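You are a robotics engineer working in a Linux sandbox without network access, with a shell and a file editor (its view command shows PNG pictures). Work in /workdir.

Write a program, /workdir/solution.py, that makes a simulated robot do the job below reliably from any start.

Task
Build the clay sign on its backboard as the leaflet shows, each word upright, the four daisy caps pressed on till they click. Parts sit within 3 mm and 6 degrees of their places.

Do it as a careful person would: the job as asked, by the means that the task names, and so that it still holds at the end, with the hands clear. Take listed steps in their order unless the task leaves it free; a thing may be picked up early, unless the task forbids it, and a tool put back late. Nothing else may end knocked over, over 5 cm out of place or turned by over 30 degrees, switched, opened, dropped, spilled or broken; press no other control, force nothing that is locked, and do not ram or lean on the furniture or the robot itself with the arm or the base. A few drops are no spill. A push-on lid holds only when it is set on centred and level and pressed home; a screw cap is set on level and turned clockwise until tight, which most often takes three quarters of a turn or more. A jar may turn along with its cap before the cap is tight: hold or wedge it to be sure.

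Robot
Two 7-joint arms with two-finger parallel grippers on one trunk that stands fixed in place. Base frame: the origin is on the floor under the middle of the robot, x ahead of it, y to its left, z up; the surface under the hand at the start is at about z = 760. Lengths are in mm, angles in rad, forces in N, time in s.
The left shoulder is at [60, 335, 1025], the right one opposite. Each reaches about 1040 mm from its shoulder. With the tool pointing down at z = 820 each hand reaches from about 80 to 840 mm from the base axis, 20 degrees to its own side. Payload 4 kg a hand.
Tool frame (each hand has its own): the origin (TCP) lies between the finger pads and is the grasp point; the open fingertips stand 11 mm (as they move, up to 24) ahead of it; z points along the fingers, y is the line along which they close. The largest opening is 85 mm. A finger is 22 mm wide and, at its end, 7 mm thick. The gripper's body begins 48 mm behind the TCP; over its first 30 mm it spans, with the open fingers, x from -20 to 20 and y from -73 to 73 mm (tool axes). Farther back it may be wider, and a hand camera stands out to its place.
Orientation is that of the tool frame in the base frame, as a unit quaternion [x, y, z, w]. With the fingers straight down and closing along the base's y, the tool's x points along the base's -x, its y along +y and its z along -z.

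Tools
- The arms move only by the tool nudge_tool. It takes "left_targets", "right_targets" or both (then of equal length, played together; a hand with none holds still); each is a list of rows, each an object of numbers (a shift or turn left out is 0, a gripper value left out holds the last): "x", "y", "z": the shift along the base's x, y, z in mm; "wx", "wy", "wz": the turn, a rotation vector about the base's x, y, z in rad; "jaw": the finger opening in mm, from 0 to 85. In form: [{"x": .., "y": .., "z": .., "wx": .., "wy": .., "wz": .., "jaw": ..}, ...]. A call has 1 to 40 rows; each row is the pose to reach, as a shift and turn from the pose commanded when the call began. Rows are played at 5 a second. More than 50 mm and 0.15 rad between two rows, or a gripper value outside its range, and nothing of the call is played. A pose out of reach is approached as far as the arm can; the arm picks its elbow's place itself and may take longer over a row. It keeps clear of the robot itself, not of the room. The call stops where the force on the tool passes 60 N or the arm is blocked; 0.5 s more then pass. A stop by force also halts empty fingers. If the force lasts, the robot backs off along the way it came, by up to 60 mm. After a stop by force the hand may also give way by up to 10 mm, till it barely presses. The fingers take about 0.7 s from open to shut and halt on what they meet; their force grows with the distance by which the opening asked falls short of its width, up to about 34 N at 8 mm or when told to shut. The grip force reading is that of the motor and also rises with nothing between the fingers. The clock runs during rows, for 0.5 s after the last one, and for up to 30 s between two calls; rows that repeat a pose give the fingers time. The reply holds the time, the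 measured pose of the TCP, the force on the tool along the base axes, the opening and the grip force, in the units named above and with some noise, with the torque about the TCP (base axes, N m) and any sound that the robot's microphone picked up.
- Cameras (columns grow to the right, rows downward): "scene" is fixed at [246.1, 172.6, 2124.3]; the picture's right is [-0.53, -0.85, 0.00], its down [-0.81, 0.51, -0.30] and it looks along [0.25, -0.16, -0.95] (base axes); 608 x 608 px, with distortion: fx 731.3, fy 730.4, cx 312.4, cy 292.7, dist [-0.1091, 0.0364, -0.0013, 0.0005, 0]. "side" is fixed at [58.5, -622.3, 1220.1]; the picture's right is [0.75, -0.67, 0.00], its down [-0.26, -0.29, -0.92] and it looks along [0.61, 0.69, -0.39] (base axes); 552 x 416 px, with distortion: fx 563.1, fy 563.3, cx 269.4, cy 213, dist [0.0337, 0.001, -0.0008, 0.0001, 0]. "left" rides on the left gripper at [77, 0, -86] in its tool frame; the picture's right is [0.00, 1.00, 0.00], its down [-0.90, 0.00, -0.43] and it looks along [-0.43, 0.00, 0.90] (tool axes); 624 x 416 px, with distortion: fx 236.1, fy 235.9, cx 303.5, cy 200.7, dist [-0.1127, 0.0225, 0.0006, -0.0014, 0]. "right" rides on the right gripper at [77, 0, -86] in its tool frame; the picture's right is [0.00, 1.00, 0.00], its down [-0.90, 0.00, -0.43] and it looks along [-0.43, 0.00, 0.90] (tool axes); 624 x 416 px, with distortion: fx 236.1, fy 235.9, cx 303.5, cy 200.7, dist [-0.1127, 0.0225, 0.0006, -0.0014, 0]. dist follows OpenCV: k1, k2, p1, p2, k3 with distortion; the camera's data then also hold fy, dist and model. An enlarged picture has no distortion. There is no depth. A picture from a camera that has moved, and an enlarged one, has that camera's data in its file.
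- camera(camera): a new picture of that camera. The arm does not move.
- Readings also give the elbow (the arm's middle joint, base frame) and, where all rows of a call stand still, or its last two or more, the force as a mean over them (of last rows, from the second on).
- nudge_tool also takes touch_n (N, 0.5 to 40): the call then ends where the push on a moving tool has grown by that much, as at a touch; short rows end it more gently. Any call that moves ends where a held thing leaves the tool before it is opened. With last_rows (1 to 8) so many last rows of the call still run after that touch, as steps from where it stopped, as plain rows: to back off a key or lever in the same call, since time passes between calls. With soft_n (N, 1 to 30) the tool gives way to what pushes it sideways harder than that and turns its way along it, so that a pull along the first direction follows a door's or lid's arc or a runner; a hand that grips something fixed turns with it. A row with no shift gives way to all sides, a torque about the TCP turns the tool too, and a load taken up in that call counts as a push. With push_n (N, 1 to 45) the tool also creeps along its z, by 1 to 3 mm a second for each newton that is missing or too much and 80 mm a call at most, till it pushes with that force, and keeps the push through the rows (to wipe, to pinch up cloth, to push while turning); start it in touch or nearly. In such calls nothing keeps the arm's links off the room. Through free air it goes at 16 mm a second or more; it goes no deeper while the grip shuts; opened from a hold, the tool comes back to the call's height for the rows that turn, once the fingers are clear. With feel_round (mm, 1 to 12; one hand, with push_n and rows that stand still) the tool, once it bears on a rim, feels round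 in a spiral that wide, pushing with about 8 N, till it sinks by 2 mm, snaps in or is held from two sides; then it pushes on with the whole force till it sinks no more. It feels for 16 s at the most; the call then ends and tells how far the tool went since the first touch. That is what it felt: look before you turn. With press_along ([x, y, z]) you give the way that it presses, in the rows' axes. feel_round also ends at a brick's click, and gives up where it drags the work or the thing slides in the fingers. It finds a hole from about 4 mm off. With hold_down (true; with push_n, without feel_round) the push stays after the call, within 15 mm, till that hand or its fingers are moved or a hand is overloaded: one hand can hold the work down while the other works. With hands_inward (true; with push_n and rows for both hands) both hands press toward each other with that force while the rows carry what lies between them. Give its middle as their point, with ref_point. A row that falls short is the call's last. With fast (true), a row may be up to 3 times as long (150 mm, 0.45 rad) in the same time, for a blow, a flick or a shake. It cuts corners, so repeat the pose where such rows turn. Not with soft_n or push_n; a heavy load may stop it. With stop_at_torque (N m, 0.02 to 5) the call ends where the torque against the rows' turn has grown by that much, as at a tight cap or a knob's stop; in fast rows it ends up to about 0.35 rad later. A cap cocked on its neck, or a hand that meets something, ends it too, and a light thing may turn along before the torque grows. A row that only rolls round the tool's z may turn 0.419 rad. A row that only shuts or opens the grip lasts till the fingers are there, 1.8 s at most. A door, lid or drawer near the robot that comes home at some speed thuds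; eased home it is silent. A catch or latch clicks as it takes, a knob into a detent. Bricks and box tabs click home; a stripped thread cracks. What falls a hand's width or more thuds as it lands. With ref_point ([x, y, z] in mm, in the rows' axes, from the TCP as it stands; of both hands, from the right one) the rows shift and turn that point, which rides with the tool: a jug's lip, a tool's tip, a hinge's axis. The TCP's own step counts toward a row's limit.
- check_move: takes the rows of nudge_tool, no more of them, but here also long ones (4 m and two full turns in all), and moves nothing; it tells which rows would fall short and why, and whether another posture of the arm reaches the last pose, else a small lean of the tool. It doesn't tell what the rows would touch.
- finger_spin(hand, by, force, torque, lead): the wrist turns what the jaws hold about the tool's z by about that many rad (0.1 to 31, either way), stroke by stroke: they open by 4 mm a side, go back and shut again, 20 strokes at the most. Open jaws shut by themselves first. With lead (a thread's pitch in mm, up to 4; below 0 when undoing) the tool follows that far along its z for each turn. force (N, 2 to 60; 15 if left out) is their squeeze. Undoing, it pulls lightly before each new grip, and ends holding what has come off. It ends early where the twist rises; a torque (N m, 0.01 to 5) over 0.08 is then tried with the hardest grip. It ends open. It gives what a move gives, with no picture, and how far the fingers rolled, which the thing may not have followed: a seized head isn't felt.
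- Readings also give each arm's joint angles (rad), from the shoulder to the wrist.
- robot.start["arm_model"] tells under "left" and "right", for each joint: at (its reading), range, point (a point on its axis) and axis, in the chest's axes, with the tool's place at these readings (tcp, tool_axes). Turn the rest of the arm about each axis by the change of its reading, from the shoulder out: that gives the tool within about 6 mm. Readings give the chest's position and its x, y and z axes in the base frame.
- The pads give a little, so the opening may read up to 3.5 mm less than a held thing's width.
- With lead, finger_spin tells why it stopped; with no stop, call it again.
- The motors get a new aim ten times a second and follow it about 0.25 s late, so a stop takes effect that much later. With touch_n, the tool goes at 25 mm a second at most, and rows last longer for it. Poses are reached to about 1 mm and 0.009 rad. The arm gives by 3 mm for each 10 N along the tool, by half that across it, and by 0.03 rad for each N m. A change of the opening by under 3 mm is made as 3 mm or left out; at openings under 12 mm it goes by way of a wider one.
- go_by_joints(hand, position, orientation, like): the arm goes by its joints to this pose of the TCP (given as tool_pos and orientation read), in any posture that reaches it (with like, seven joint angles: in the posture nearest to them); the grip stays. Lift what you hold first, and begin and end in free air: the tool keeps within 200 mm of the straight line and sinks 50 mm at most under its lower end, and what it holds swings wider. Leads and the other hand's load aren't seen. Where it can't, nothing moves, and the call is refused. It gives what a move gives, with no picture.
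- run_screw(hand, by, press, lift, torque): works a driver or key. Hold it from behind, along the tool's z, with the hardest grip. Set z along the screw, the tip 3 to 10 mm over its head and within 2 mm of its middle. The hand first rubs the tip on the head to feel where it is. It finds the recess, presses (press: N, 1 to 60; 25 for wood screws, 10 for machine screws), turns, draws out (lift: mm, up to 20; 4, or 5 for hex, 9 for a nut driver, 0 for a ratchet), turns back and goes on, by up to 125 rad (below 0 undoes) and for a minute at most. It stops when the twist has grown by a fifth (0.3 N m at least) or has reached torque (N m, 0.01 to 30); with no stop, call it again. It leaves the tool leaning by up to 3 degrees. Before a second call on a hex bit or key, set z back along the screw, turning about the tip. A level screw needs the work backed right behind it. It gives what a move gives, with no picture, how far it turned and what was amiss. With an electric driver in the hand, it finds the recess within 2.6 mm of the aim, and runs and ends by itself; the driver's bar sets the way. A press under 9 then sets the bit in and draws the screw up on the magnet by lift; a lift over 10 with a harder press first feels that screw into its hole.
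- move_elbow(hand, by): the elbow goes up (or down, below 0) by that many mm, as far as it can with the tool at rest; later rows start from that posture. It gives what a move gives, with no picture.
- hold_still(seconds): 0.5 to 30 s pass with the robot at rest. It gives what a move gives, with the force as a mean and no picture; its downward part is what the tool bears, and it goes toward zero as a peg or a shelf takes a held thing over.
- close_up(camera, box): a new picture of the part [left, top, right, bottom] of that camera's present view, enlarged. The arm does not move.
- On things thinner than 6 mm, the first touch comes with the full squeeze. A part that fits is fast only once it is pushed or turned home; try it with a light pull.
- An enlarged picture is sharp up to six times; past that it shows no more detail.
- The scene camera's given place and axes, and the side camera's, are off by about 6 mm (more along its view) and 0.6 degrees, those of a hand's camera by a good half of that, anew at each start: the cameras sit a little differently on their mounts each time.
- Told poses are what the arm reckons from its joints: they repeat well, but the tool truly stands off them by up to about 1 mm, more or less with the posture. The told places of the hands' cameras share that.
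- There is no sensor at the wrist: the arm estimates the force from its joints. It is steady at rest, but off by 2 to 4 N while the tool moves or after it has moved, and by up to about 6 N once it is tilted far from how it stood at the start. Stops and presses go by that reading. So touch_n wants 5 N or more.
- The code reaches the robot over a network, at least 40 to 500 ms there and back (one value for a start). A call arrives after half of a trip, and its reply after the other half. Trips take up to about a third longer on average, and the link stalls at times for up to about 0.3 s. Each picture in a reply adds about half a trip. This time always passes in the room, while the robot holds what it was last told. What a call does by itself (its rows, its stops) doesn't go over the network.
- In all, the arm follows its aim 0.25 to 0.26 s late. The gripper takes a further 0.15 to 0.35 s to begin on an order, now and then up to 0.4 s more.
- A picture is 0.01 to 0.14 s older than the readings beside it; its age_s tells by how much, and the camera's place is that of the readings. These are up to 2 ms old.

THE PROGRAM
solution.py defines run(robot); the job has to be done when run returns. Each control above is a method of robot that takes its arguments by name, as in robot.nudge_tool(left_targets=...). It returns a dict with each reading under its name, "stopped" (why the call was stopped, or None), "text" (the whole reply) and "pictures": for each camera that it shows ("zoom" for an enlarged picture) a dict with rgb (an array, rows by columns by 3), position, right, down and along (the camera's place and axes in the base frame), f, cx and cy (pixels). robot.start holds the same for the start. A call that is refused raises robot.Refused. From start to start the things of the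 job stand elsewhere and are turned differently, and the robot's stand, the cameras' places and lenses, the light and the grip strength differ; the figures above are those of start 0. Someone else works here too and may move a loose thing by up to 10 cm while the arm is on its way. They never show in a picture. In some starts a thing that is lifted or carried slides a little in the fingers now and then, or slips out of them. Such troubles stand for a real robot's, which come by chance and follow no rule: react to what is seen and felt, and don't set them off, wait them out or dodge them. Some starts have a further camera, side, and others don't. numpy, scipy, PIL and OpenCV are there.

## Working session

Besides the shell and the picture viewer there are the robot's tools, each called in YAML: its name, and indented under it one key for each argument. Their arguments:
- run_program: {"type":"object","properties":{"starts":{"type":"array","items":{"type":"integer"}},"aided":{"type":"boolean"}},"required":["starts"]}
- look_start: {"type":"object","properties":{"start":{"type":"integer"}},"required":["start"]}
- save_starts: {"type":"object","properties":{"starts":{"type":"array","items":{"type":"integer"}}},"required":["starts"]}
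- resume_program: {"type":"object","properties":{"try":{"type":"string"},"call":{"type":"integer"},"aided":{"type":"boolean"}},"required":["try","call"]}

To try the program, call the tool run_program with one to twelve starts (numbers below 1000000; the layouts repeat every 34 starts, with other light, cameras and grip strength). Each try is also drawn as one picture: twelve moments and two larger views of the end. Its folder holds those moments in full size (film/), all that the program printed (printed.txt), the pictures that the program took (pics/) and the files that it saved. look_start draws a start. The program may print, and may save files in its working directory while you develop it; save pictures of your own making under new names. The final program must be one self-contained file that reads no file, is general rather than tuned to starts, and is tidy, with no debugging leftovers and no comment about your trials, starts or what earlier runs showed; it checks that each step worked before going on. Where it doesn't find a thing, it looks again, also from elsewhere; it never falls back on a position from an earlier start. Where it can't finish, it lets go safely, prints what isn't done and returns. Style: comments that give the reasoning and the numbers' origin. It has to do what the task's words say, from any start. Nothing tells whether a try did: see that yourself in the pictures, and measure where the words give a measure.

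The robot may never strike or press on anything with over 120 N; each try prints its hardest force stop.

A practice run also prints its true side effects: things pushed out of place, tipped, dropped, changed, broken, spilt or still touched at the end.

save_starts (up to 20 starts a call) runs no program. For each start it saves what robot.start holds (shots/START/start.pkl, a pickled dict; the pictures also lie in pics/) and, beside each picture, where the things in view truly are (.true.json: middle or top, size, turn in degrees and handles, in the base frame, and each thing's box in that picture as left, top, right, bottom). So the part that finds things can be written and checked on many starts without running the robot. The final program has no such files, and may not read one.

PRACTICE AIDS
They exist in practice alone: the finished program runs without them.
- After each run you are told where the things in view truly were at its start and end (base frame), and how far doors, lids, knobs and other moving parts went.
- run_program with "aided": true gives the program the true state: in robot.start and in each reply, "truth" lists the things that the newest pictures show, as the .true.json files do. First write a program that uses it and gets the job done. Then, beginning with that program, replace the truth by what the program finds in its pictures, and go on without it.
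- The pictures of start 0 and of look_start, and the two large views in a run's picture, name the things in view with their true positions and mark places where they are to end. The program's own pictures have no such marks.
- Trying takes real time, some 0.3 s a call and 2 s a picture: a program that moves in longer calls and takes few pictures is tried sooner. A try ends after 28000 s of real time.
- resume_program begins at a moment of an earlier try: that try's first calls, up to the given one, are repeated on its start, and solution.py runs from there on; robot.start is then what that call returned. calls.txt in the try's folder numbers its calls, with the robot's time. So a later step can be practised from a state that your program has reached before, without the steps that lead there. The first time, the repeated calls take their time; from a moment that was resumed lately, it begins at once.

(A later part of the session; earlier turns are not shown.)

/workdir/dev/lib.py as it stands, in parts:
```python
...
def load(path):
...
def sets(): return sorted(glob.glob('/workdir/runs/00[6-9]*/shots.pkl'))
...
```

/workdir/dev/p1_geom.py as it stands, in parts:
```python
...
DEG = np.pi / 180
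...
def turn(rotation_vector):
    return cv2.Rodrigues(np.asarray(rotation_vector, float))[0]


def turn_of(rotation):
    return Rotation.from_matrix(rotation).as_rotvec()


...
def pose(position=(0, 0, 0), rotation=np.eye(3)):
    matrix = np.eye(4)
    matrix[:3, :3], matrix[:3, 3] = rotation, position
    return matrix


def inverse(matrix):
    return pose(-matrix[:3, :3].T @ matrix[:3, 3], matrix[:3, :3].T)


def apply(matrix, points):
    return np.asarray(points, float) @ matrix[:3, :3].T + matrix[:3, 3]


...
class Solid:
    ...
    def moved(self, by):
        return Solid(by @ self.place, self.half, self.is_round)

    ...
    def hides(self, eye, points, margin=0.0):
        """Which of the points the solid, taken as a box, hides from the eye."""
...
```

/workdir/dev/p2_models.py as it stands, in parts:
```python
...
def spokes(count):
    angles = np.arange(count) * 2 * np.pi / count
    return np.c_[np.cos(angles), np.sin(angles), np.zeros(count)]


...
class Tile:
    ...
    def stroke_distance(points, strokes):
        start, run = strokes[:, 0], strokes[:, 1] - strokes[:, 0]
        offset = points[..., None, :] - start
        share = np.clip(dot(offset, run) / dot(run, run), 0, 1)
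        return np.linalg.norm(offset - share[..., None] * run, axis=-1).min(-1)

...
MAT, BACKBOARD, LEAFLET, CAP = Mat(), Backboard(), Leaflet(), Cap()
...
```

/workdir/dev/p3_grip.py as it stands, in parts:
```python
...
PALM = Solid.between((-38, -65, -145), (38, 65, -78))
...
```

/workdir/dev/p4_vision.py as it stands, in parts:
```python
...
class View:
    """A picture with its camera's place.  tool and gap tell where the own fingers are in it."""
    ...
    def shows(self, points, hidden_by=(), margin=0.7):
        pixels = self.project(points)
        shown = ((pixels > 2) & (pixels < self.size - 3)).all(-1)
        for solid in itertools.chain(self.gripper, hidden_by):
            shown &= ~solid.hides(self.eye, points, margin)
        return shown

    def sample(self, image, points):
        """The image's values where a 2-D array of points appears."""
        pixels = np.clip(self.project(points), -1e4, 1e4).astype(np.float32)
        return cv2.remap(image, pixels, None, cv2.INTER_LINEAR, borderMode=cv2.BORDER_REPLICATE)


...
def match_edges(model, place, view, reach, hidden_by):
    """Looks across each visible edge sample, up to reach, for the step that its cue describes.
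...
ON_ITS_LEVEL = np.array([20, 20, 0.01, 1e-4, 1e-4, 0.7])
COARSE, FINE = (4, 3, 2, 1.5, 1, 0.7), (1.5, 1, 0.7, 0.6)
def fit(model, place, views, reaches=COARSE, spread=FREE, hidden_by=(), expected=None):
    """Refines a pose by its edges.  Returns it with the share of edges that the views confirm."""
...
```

View /tmp/a.png

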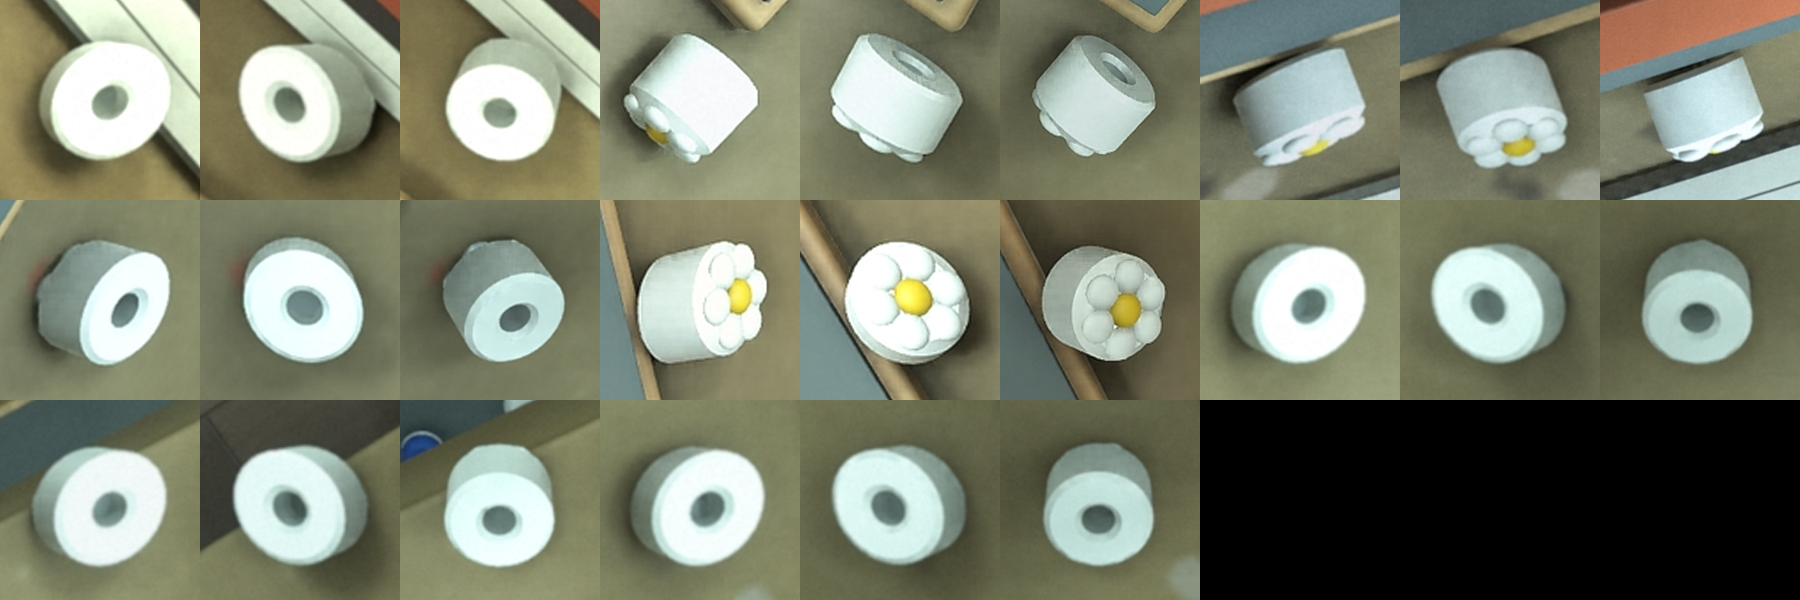

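```bash
cd /workdir && cat > dev/p5_scene.py <<'E'

# ---------------------------------------------------------------------------------------------
# Finding things roughly, in pictures redrawn as seen from straight above
# ---------------------------------------------------------------------------------------------

TABLE_Z = 760.0  # given by the task; touches correct it

# Colour casts differ between cameras, but a surface's channels less those of the work board's
# cover hardly do.  The colours below are such differences.
WOOD_COLOUR = np.array([0.09, 0.02, -0.11])


def level_grid(low, high, z, step):
    """Points of a level rectangle; rows run along the base's y, columns along its x."""
    x, y = np.meshgrid(np.arange(low[0], high[0], step), np.arange(low[1], high[1], step))
    return np.dstack([x, y, np.full_like(x, z)])


def from_above(view, grid, hidden_by=()):
    """The view's channels at the points of a grid, and which of the points it shows."""
    shown = view.shows(grid, [PALM.moved(view.tool)], margin=4)
    for solid in hidden_by:
        shown &= ~solid.hides(view.eye, grid, 1.5)
    return view.sample(view.channels, grid), shown


def ramp(values, low, high):
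    return np.clip((values - low) / (high - low), 0, 1)


def cover_colour(view, grid, percentile):
    """The channels of the work board's cover: the grid's bluest area, past the percentile."""
    channels, shown = from_above(view, grid)
    if shown.sum() < 30:
        return None
    blueness = cv2.blur(channels[..., 3], (5, 5))
    bluest = shown & (blueness >= np.percentile(blueness[shown], percentile))
    return np.median(channels[bluest], axis=0)


def like_cover(relative, step):
    return ramp(np.linalg.norm(relative[..., 1:], axis=-1), 0.09, 0.04)


def like_wood(relative, step):
    return (ramp(np.linalg.norm(relative[..., 1:] - WOOD_COLOUR, axis=-1), 0.09, 0.05)
            * ramp(relative[..., 0], 0.3, 0.15))


def like_paper(relative, step):
    return ramp(relative[..., 0], 0.1, 0.3) * ramp(relative[..., 2], 0.09, 0.05)


def like_terracotta(relative, step):
    return ramp(relative[..., 1], 0.19, 0.26)


def like_white_spot(relative, step):
    """Brighter and bluer than the surroundings, and no wider than a cap."""
    blue = np.float32(relative[..., 0] - relative[..., 2] + relative[..., 3] / 2)
    window = np.ones((int(26 / step) | 1,) * 2, np.uint8)
    ground = cv2.morphologyEx(cv2.medianBlur(blue, 3), cv2.MORPH_OPEN, window)
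    return ramp(blue - ground, 0.2, 0.4) * ramp(np.abs(relative[..., 1] - 0.06), 0.12, 0.07)


def like_stroke(relative, step):
    """A thin dark line on a ground that is brighter than the cover."""
    brightness = np.float32(relative[..., 0])
    ground = cv2.morphologyEx(brightness, cv2.MORPH_CLOSE, np.ones((int(7 / step) | 1,) * 2))
    return ramp(ground - brightness, 0.1, 0.3) * ramp(ground, -0.2, 0)


def rectangle(half, band, open_top=False):
    """A pattern: where a rectangle's colour should be, and the band where it should not."""
    def masks(u, v):
        out = np.maximum(np.abs(u) - half[0], np.abs(v) - half[1])
        return out < 0, (out > band / 4) & (out < band) & ((v < half[1]) | (not open_top))
    return masks, np.hypot(*half[:2]) + band


def disc(radius, band):
    def masks(u, v):
        out = np.hypot(u, v) - radius
        return out < -1, (out > band / 3) & (out < band)
    return masks, radius + band


def word(tile):
    def masks(u, v):
        away = tile.stroke_distance(np.dstack([u, v]), tile.strokes) - tile.stroke_radius
        return away < 0, (away > 1.3) & (np.maximum(np.abs(u), np.abs(v)) < tile.half[0] - 2)
    return masks, np.hypot(*tile.half[:2])


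def match_pattern(views, likeness, pattern, grid, yaws, hidden_by=()):
    """For each point of the grid, how well the pattern fits there (up to 1) and at which yaw."""
    step, (masks, radius) = grid[0, 1, 0] - grid[0, 0, 0], pattern
    liking, shown = np.zeros((2,) + grid.shape[:2], np.float32)
    for view in views:
        channels, seen = from_above(view, grid, hidden_by)
        liking += seen * likeness(channels - view.cover, step)
        shown += seen
    liking, shown = liking / np.maximum(shown, 1), np.minimum(shown, 1)
    count = int(radius / step) + 1
    x, y = np.meshgrid(*[np.arange(-count, count + 1) * step] * 2)

    def mean_under(mask):
        kernel = (mask / mask.sum()).astype(np.float32)
        total, share = (cv2.filter2D(image, -1, kernel, borderType=cv2.BORDER_CONSTANT)
                        for image in (liking, shown))
        # What is hidden counts neither for nor against.
        return (total + 0.15 * (1 - share)) / (share + 0.3 * (1 - share))

    scores = []
    for yaw in yaws:
        inside, outside = masks(x * np.cos(yaw) + y * np.sin(yaw),
                                y * np.cos(yaw) - x * np.sin(yaw))
        scores.append(mean_under(inside) - mean_under(outside))
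    return np.max(scores, 0), np.asarray(yaws)[np.argmax(scores, 0)]


def peaks(grid, score, yaw, least, apart):
    """The score's peaks as (score, pose), best first, no two of them nearer than apart."""
    found = []
    while score.max() > least:
        spot = np.unravel_index(score.argmax(), score.shape)
        found.append((float(score[spot]), pose(grid[spot], turn(Z * yaw[spot]))))
        offset = apply(inverse(found[-1][1]), grid)[..., :2]
        score = np.where((np.abs(offset) < apart).all(-1), 0, score)
    return found


def best_match(views, likeness, pattern, grid, yaws, allowed=True):
    score, yaw = match_pattern(views, likeness, pattern, grid, yaws)
    found = peaks(grid, score * allowed, yaw, 0.25, np.inf)
    return found[0][1] if found else None


WIDE = (14, 10, 7, 5, 4)  # search ranges that allow for cameras not yet calibrated


def find_boards(views):
    """Rough poses of the work board and the backboard from wide views, or None."""
    half_turn = np.arange(0, 180, 3) * DEG
    grid = level_grid((200, -600), (1050, 600), TABLE_Z + 2 * MAT.half[2], 4.0)
    for view in views:
        view.cover = cover_colour(view, grid, 92)
    mat = best_match(views, like_cover, rectangle(MAT.half, 22), grid, half_turn)
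    if mat is None:
        return None
    mat, _ = fit(MAT, mat, views, WIDE, ON_ITS_LEVEL)
    if mat[0, 1] < 0:  # its y is to point away from the robot
        mat = mat @ pose(rotation=turn(Z * np.pi))
    on_mat = (np.abs(apply(inverse(mat), grid)[..., :2]) < MAT.half[:2]).all(-1)
    board = best_match(views, like_wood, rectangle(BACKBOARD.half, 22),
                       grid + Z * 2 * BACKBOARD.half[2], half_turn, on_mat)
    if board is None:
        return None
    return mat, with_hangers_up(views, fit(BACKBOARD, board, views, WIDE, ON_ITS_LEVEL)[0])


def with_hangers_up(views, board):
    """The backboard's pose, turned so that its y points to the brass hangers: the sign's top."""
    y = BACKBOARD.half[1] + BACKBOARD.HANGER_SIDE / 2
    evidence = 0.0
    for view, end, side in itertools.product(views, (-1, 1), (-1, 1)):
        spot = apply(board, 6 * spokes(8) + (end * BACKBOARD.HANGER_X, side * y, -9))
        beside = apply(board, 3 * spokes(8) + (end * (BACKBOARD.HANGER_X - 25), side * y, -9))
        if view.shows(np.vstack([spot, beside])).all():
            blueness = view.sample(view.channels, np.array([beside, spot]))[..., 3].mean(1)
            evidence += side * np.clip(blueness[0] - blueness[1], 0, 0.15)
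    return board if evidence >= 0 else board @ pose(rotation=turn(Z * np.pi))


def find_leaflet(views, mat):
    """The leaflet's pose, from the white band along its foot beyond the work board, or None."""
    middle, band = apply(mat, (0, MAT.half[1] + 60, -2 * MAT.half[2])), 20
    grid = level_grid(middle - 450, middle + 450, middle[2], 4.0)
    along, beyond = np.moveaxis(apply(inverse(mat), grid)[..., :2] - (0, MAT.half[1]), -1, 0)
    leaflet = best_match(views, like_paper, rectangle((LEAFLET.WIDTH / 2, band), 22, True), grid,
                         np.arctan2(mat[1, 0], mat[0, 0]) + np.arange(-16, 17, 2) * DEG,
                         (beyond > band) & (beyond < 130) & (np.abs(along) < 250))
    if leaflet is None:
        return None
    leaflet, score = fit(LEAFLET, leaflet @ pose(-Y * band), views, WIDE + COARSE, ON_ITS_LEVEL)
    return leaflet if score > 0.3 else None
E
cat > /tmp/t7.py <<'E'
import sys; sys.path.insert(0,'/workdir/dev')
from lib import *
import time
for s in range(36):
    st=pickle.load(open(f'/workdir/shots/{s}/start.pkl','rb'))
    th={}
    for f in glob.glob(f'/workdir/shots/{s}/pics/*.true.json'):
        for t in json.load(open(f))['things']: th[t['name']]=t
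    vs=[View(st['pictures'][h],pose(st[h+'_tool_pos'],Rotation.from_quat(st[h+'_orientation']).as_matrix()),85) for h in('left','right')]
    t0=time.time(); r=find_boards(vs)
    if r is None: print(s,None); continue
    m,b=r
    print(s,m[:2,3]-th['sign work board']['centre'][:2],round(turn_of(m[:3,:3])[2]/DEG,1),b[:2,3]-th['sign backboard']['centre'][:2]+(9,0),round(turn_of(b[:3,:3])[2]/DEG,1),round(time.time()-t0,1),end=' | ' if s%2==0 else '\n')
for f in sets():
    d=load(f); vs=d['groups']['survey']
    m,sc=fit(MAT,d['mat'],vs,WIDE+COARSE,ON_ITS_LEVEL)
    l=find_leaflet(vs,m)
    tl=[t for t in d['truth'] if 'leaflet' in t['name']]; tm=[t for t in d['truth'] if 'work board' in t['name']][0]
    print(f[14:27],'mat',m[:2,3]-tm['centre'][:2],turn_of(m[:3,:3])[2]/DEG,sc,end=' ')
    if l is None: print('no leaflet'); continue
    print('leaflet',l[:2,3],round(turn_of(l[:3,:3])[2]/DEG,1),[(apply(inverse(l),t['centre']),t['yaw']) for t in tl], fit(LEAFLET,l,vs,FINE,ON_ITS_LEVEL)[1])
E
python3 /tmp/t7.py
```

```text
0 [ 0.49 -2.88] -90.5 [-1.35  0.6 ] -90.0 1.9 | 1 [ 2.27 -1.82] -89.4 [ 1.85 -0.17] -90.0 1.9
2 [ 1.05 -1.79] -89.8 [2.54 3.25] -89.8 1.8 | 3 [ 2.89 -3.87] -90.1 [ 1.19 -3.37] -90.5 1.8
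4 [-0.34 -0.64] -89.9 [ 2.92 -1.59] -90.8 1.8 | 5 [ 1.05 -0.18] -89.7 [-0.64 -1.57] -90.4 1.8
6 [-0.16 -5.84] -89.8 [-2.66 -0.46] -90.0 1.8 | 7 [2.49 0.03] -90.1 [ 2.5  -0.73] -90.1 1.8
8 [6.79 2.4 ] -90.1 [5.7  2.31] -90.1 1.8 | 9 [-2.41  8.11] -89.1 [-5.49  4.2 ] -89.8 1.8
10 [1.73 2.16] -90.1 [0.27 2.96] -90.3 1.8 | 11 [-2.01 -0.52] -90.9 [ 0.38 -3.05] -90.4 1.8
12 [-0.56 -7.03] -90.2 [-2.91 -2.  ] -90.1 1.8 | 13 [-3.54 -3.37] -89.9 [-4.72 -2.33] -89.5 1.8
14 [0.41 0.13] -90.0 [-1.37  0.25] -89.8 1.8 | 15 [ 1.4  -9.58] -89.9 [-1.06 -5.61] -90.2 1.9
16 [ 0.2  -7.14] -90.4 [-0.39 -3.53] -90.0 1.8 | 17 [-1.94  1.39] -90.4 [-2.41 -1.52] -90.6 1.8
18 [-6.29 -7.11] -90.3 [-5.05 -6.32] -91.3 1.9 | 19 [-1.04 -4.13] -89.9 [-2.29 -1.89] -90.2 1.9
20 [ 5.22 -0.73] -89.9 [4.51 0.51] -89.8 1.9 | 21 [ 1.61 -1.55] -90.1 [ 1.15 -1.48] -90.1 1.9
22 [-1.21 -6.58] -90.2 [-4.73 -2.11] -90.2 1.9 | 23 [-1.43 -0.35] -90.1 [-2.05 -0.51] -90.5 1.9
24 [-3.71 -0.3 ] -90.1 [-1.24 -1.19] -91.5 1.8 | 25 [-1.78 -1.09] -89.9 [ 0.49 -1.4 ] -90.7 1.8
26 [-2.64 -0.95] -89.9 [-2.99 -1.15] -90.4 1.8 | 27 [ 4.72 -2.53] -90.0 [ 2.69 -6.95] -90.5 1.9
28 [ 0.18 -2.37] -90.1 [-0.85 -1.28] -89.8 1.8 | 29 [ 1.69 -0.74] -90.1 [1.11 0.85] -89.8 1.8
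30 [ 5.   -6.45] -90.0 [ 3.57 -4.56] -90.3 1.9 | 31 [ 1.85 -3.02] -89.9 [ 1.19 -1.99] -90.2 1.9
32 [-0.14 -3.09] -89.9 [-0.47 -1.57] -89.7 1.8 | 33 [2.3  3.34] -90.1 [-1.15  1.38] -89.4 1.9
34 [2.5  2.16] -90.1 [1.08 0.28] -90.1 1.8 | 35 [0.66 0.94] -89.8 [-2.17  0.46] -89.4 1.8
006_start1/sh mat [2.63 1.26] -90.0582682553675 0.5178797500957935 leaflet [869.65 -16.44] -93.8 [(array([  1.55,  91.65, 133.21]), -94.0)] 0.6076008133537214
006_start18/s mat [-2.32 -2.45] -90.05199074755598 0.4976853278305603 leaflet [728.51  48.49] -89.6 [(array([ -0.84,  94.49, 133.49]), -89.0)] 0.8701315162650368
007_start33/s mat [1.23 1.68] -89.74120500526332 0.44393759600809474 leaflet [869.18 -79.19] -90.9 [(array([ -0.6 ,  90.82, 132.66]), -91.0)] 0.7856933426674534
008_start0/sh mat [0.8  1.78] -90.09377224332573 0.32520359590068904 leaflet [831.47  15.51] -90.1 [(array([  1.38,  92.54, 133.17]), -90.0)] 0.7076412024108355
008_start28/s mat [2.05 0.61] -90.1786699041042 0.4649606329818647 leaflet [766.1  -21.66] -90.7 [(array([ -0.85,  92.9 , 133.07]), -91.0)] 0.8752762680779275
008_start31/s mat [2.62 1.68] -90.01503748950738 0.4678739724722999 leaflet [731.47  48.96] -90.2 [(array([  1.63,  92.53, 132.96]), -90.0)] 0.7554893740240182
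008_start6/sh mat [-0.15 -3.49] -89.62686573432089 0.4301979089987976 leaflet [715.68  34.89] -88.9 [(array([ -0.36,  94.34, 133.16]), -89.0)] 0.9445864392734249
```

```bash
cd /workdir && cat > /tmp/t8.py <<'E'
import sys; sys.path.insert(0,'/workdir/dev')
from lib import *
for f in sets():
    d=load(f); tm=[t for t in d['truth'] if 'work board' in t['name']][0]
    mat=pose((*tm['centre'][:2],769),turn(-Z*np.pi/2))
    out={}
    for tag,vs in d['groups'].items():
        for v in vs:
            P,A,off,sure,px=match_edges(MAT,mat,v,5,())
            L=apply(inverse(mat),P)
            for name,m,o in (('x+',L[:,0]>296,mat[:3,0]),('x-',L[:,0]<-296,-mat[:3,0]),('y+',L[:,1]>146,mat[:3,1]),('y-',L[:,1]<-146,-mat[:3,1])):
                m=m&(sure>0.6)
                out.setdefault(name,[]).extend((off[m]/(A[m]@o)).tolist())
    print(f[14:27],{k:np.round(np.percentile(v,[20,50,80]),1).tolist() for k,v in out.items() if v})
E
python3 /tmp/t8.py
```

```text
006_start1/sh {'x+': [-1.7, -1.3, -0.5], 'x-': [-2.3, -2.0, -1.0], 'y+': [-1.1, -0.1, 1.5], 'y-': [-2.7, -2.3, -0.3]}
006_start18/s {'x+': [-1.4, -1.0, -0.5], 'x-': [-2.9, -2.7, -2.5], 'y+': [-3.5, -3.0, -2.3], 'y-': [-1.4, -1.0, -0.3]}
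007_start33/s {'x+': [-2.1, -1.7, -1.1], 'x-': [-3.0, -2.8, -2.2], 'y+': [-1.0, -0.5, 0.3], 'y-': [-2.8, -2.1, -1.2]}
008_start0/sh {'x+': [-2.0, -1.6, -0.6], 'x-': [-3.0, -2.0, -0.6], 'y+': [-3.1, -2.1, -1.3], 'y-': [-1.9, -1.6, -1.0]}
008_start28/s {'x+': [-0.8, -0.5, 0.0], 'x-': [-3.8, -3.2, -1.8], 'y+': [-1.6, -0.9, -0.2], 'y-': [-2.5, -2.1, -1.8]}
008_start31/s {'x+': [-1.6, -1.2, -0.1], 'x-': [-2.5, -1.8, -0.0], 'y+': [-1.9, -0.9, 0.4], 'y-': [-2.8, -2.3, -1.0]}
008_start6/sh {'x+': [-1.7, -1.4, -1.2], 'x-': [-4.2, -3.7, -2.6], 'y+': [-2.9, -2.2, -1.3], 'y-': [-1.7, -1.3, -0.8]}
```

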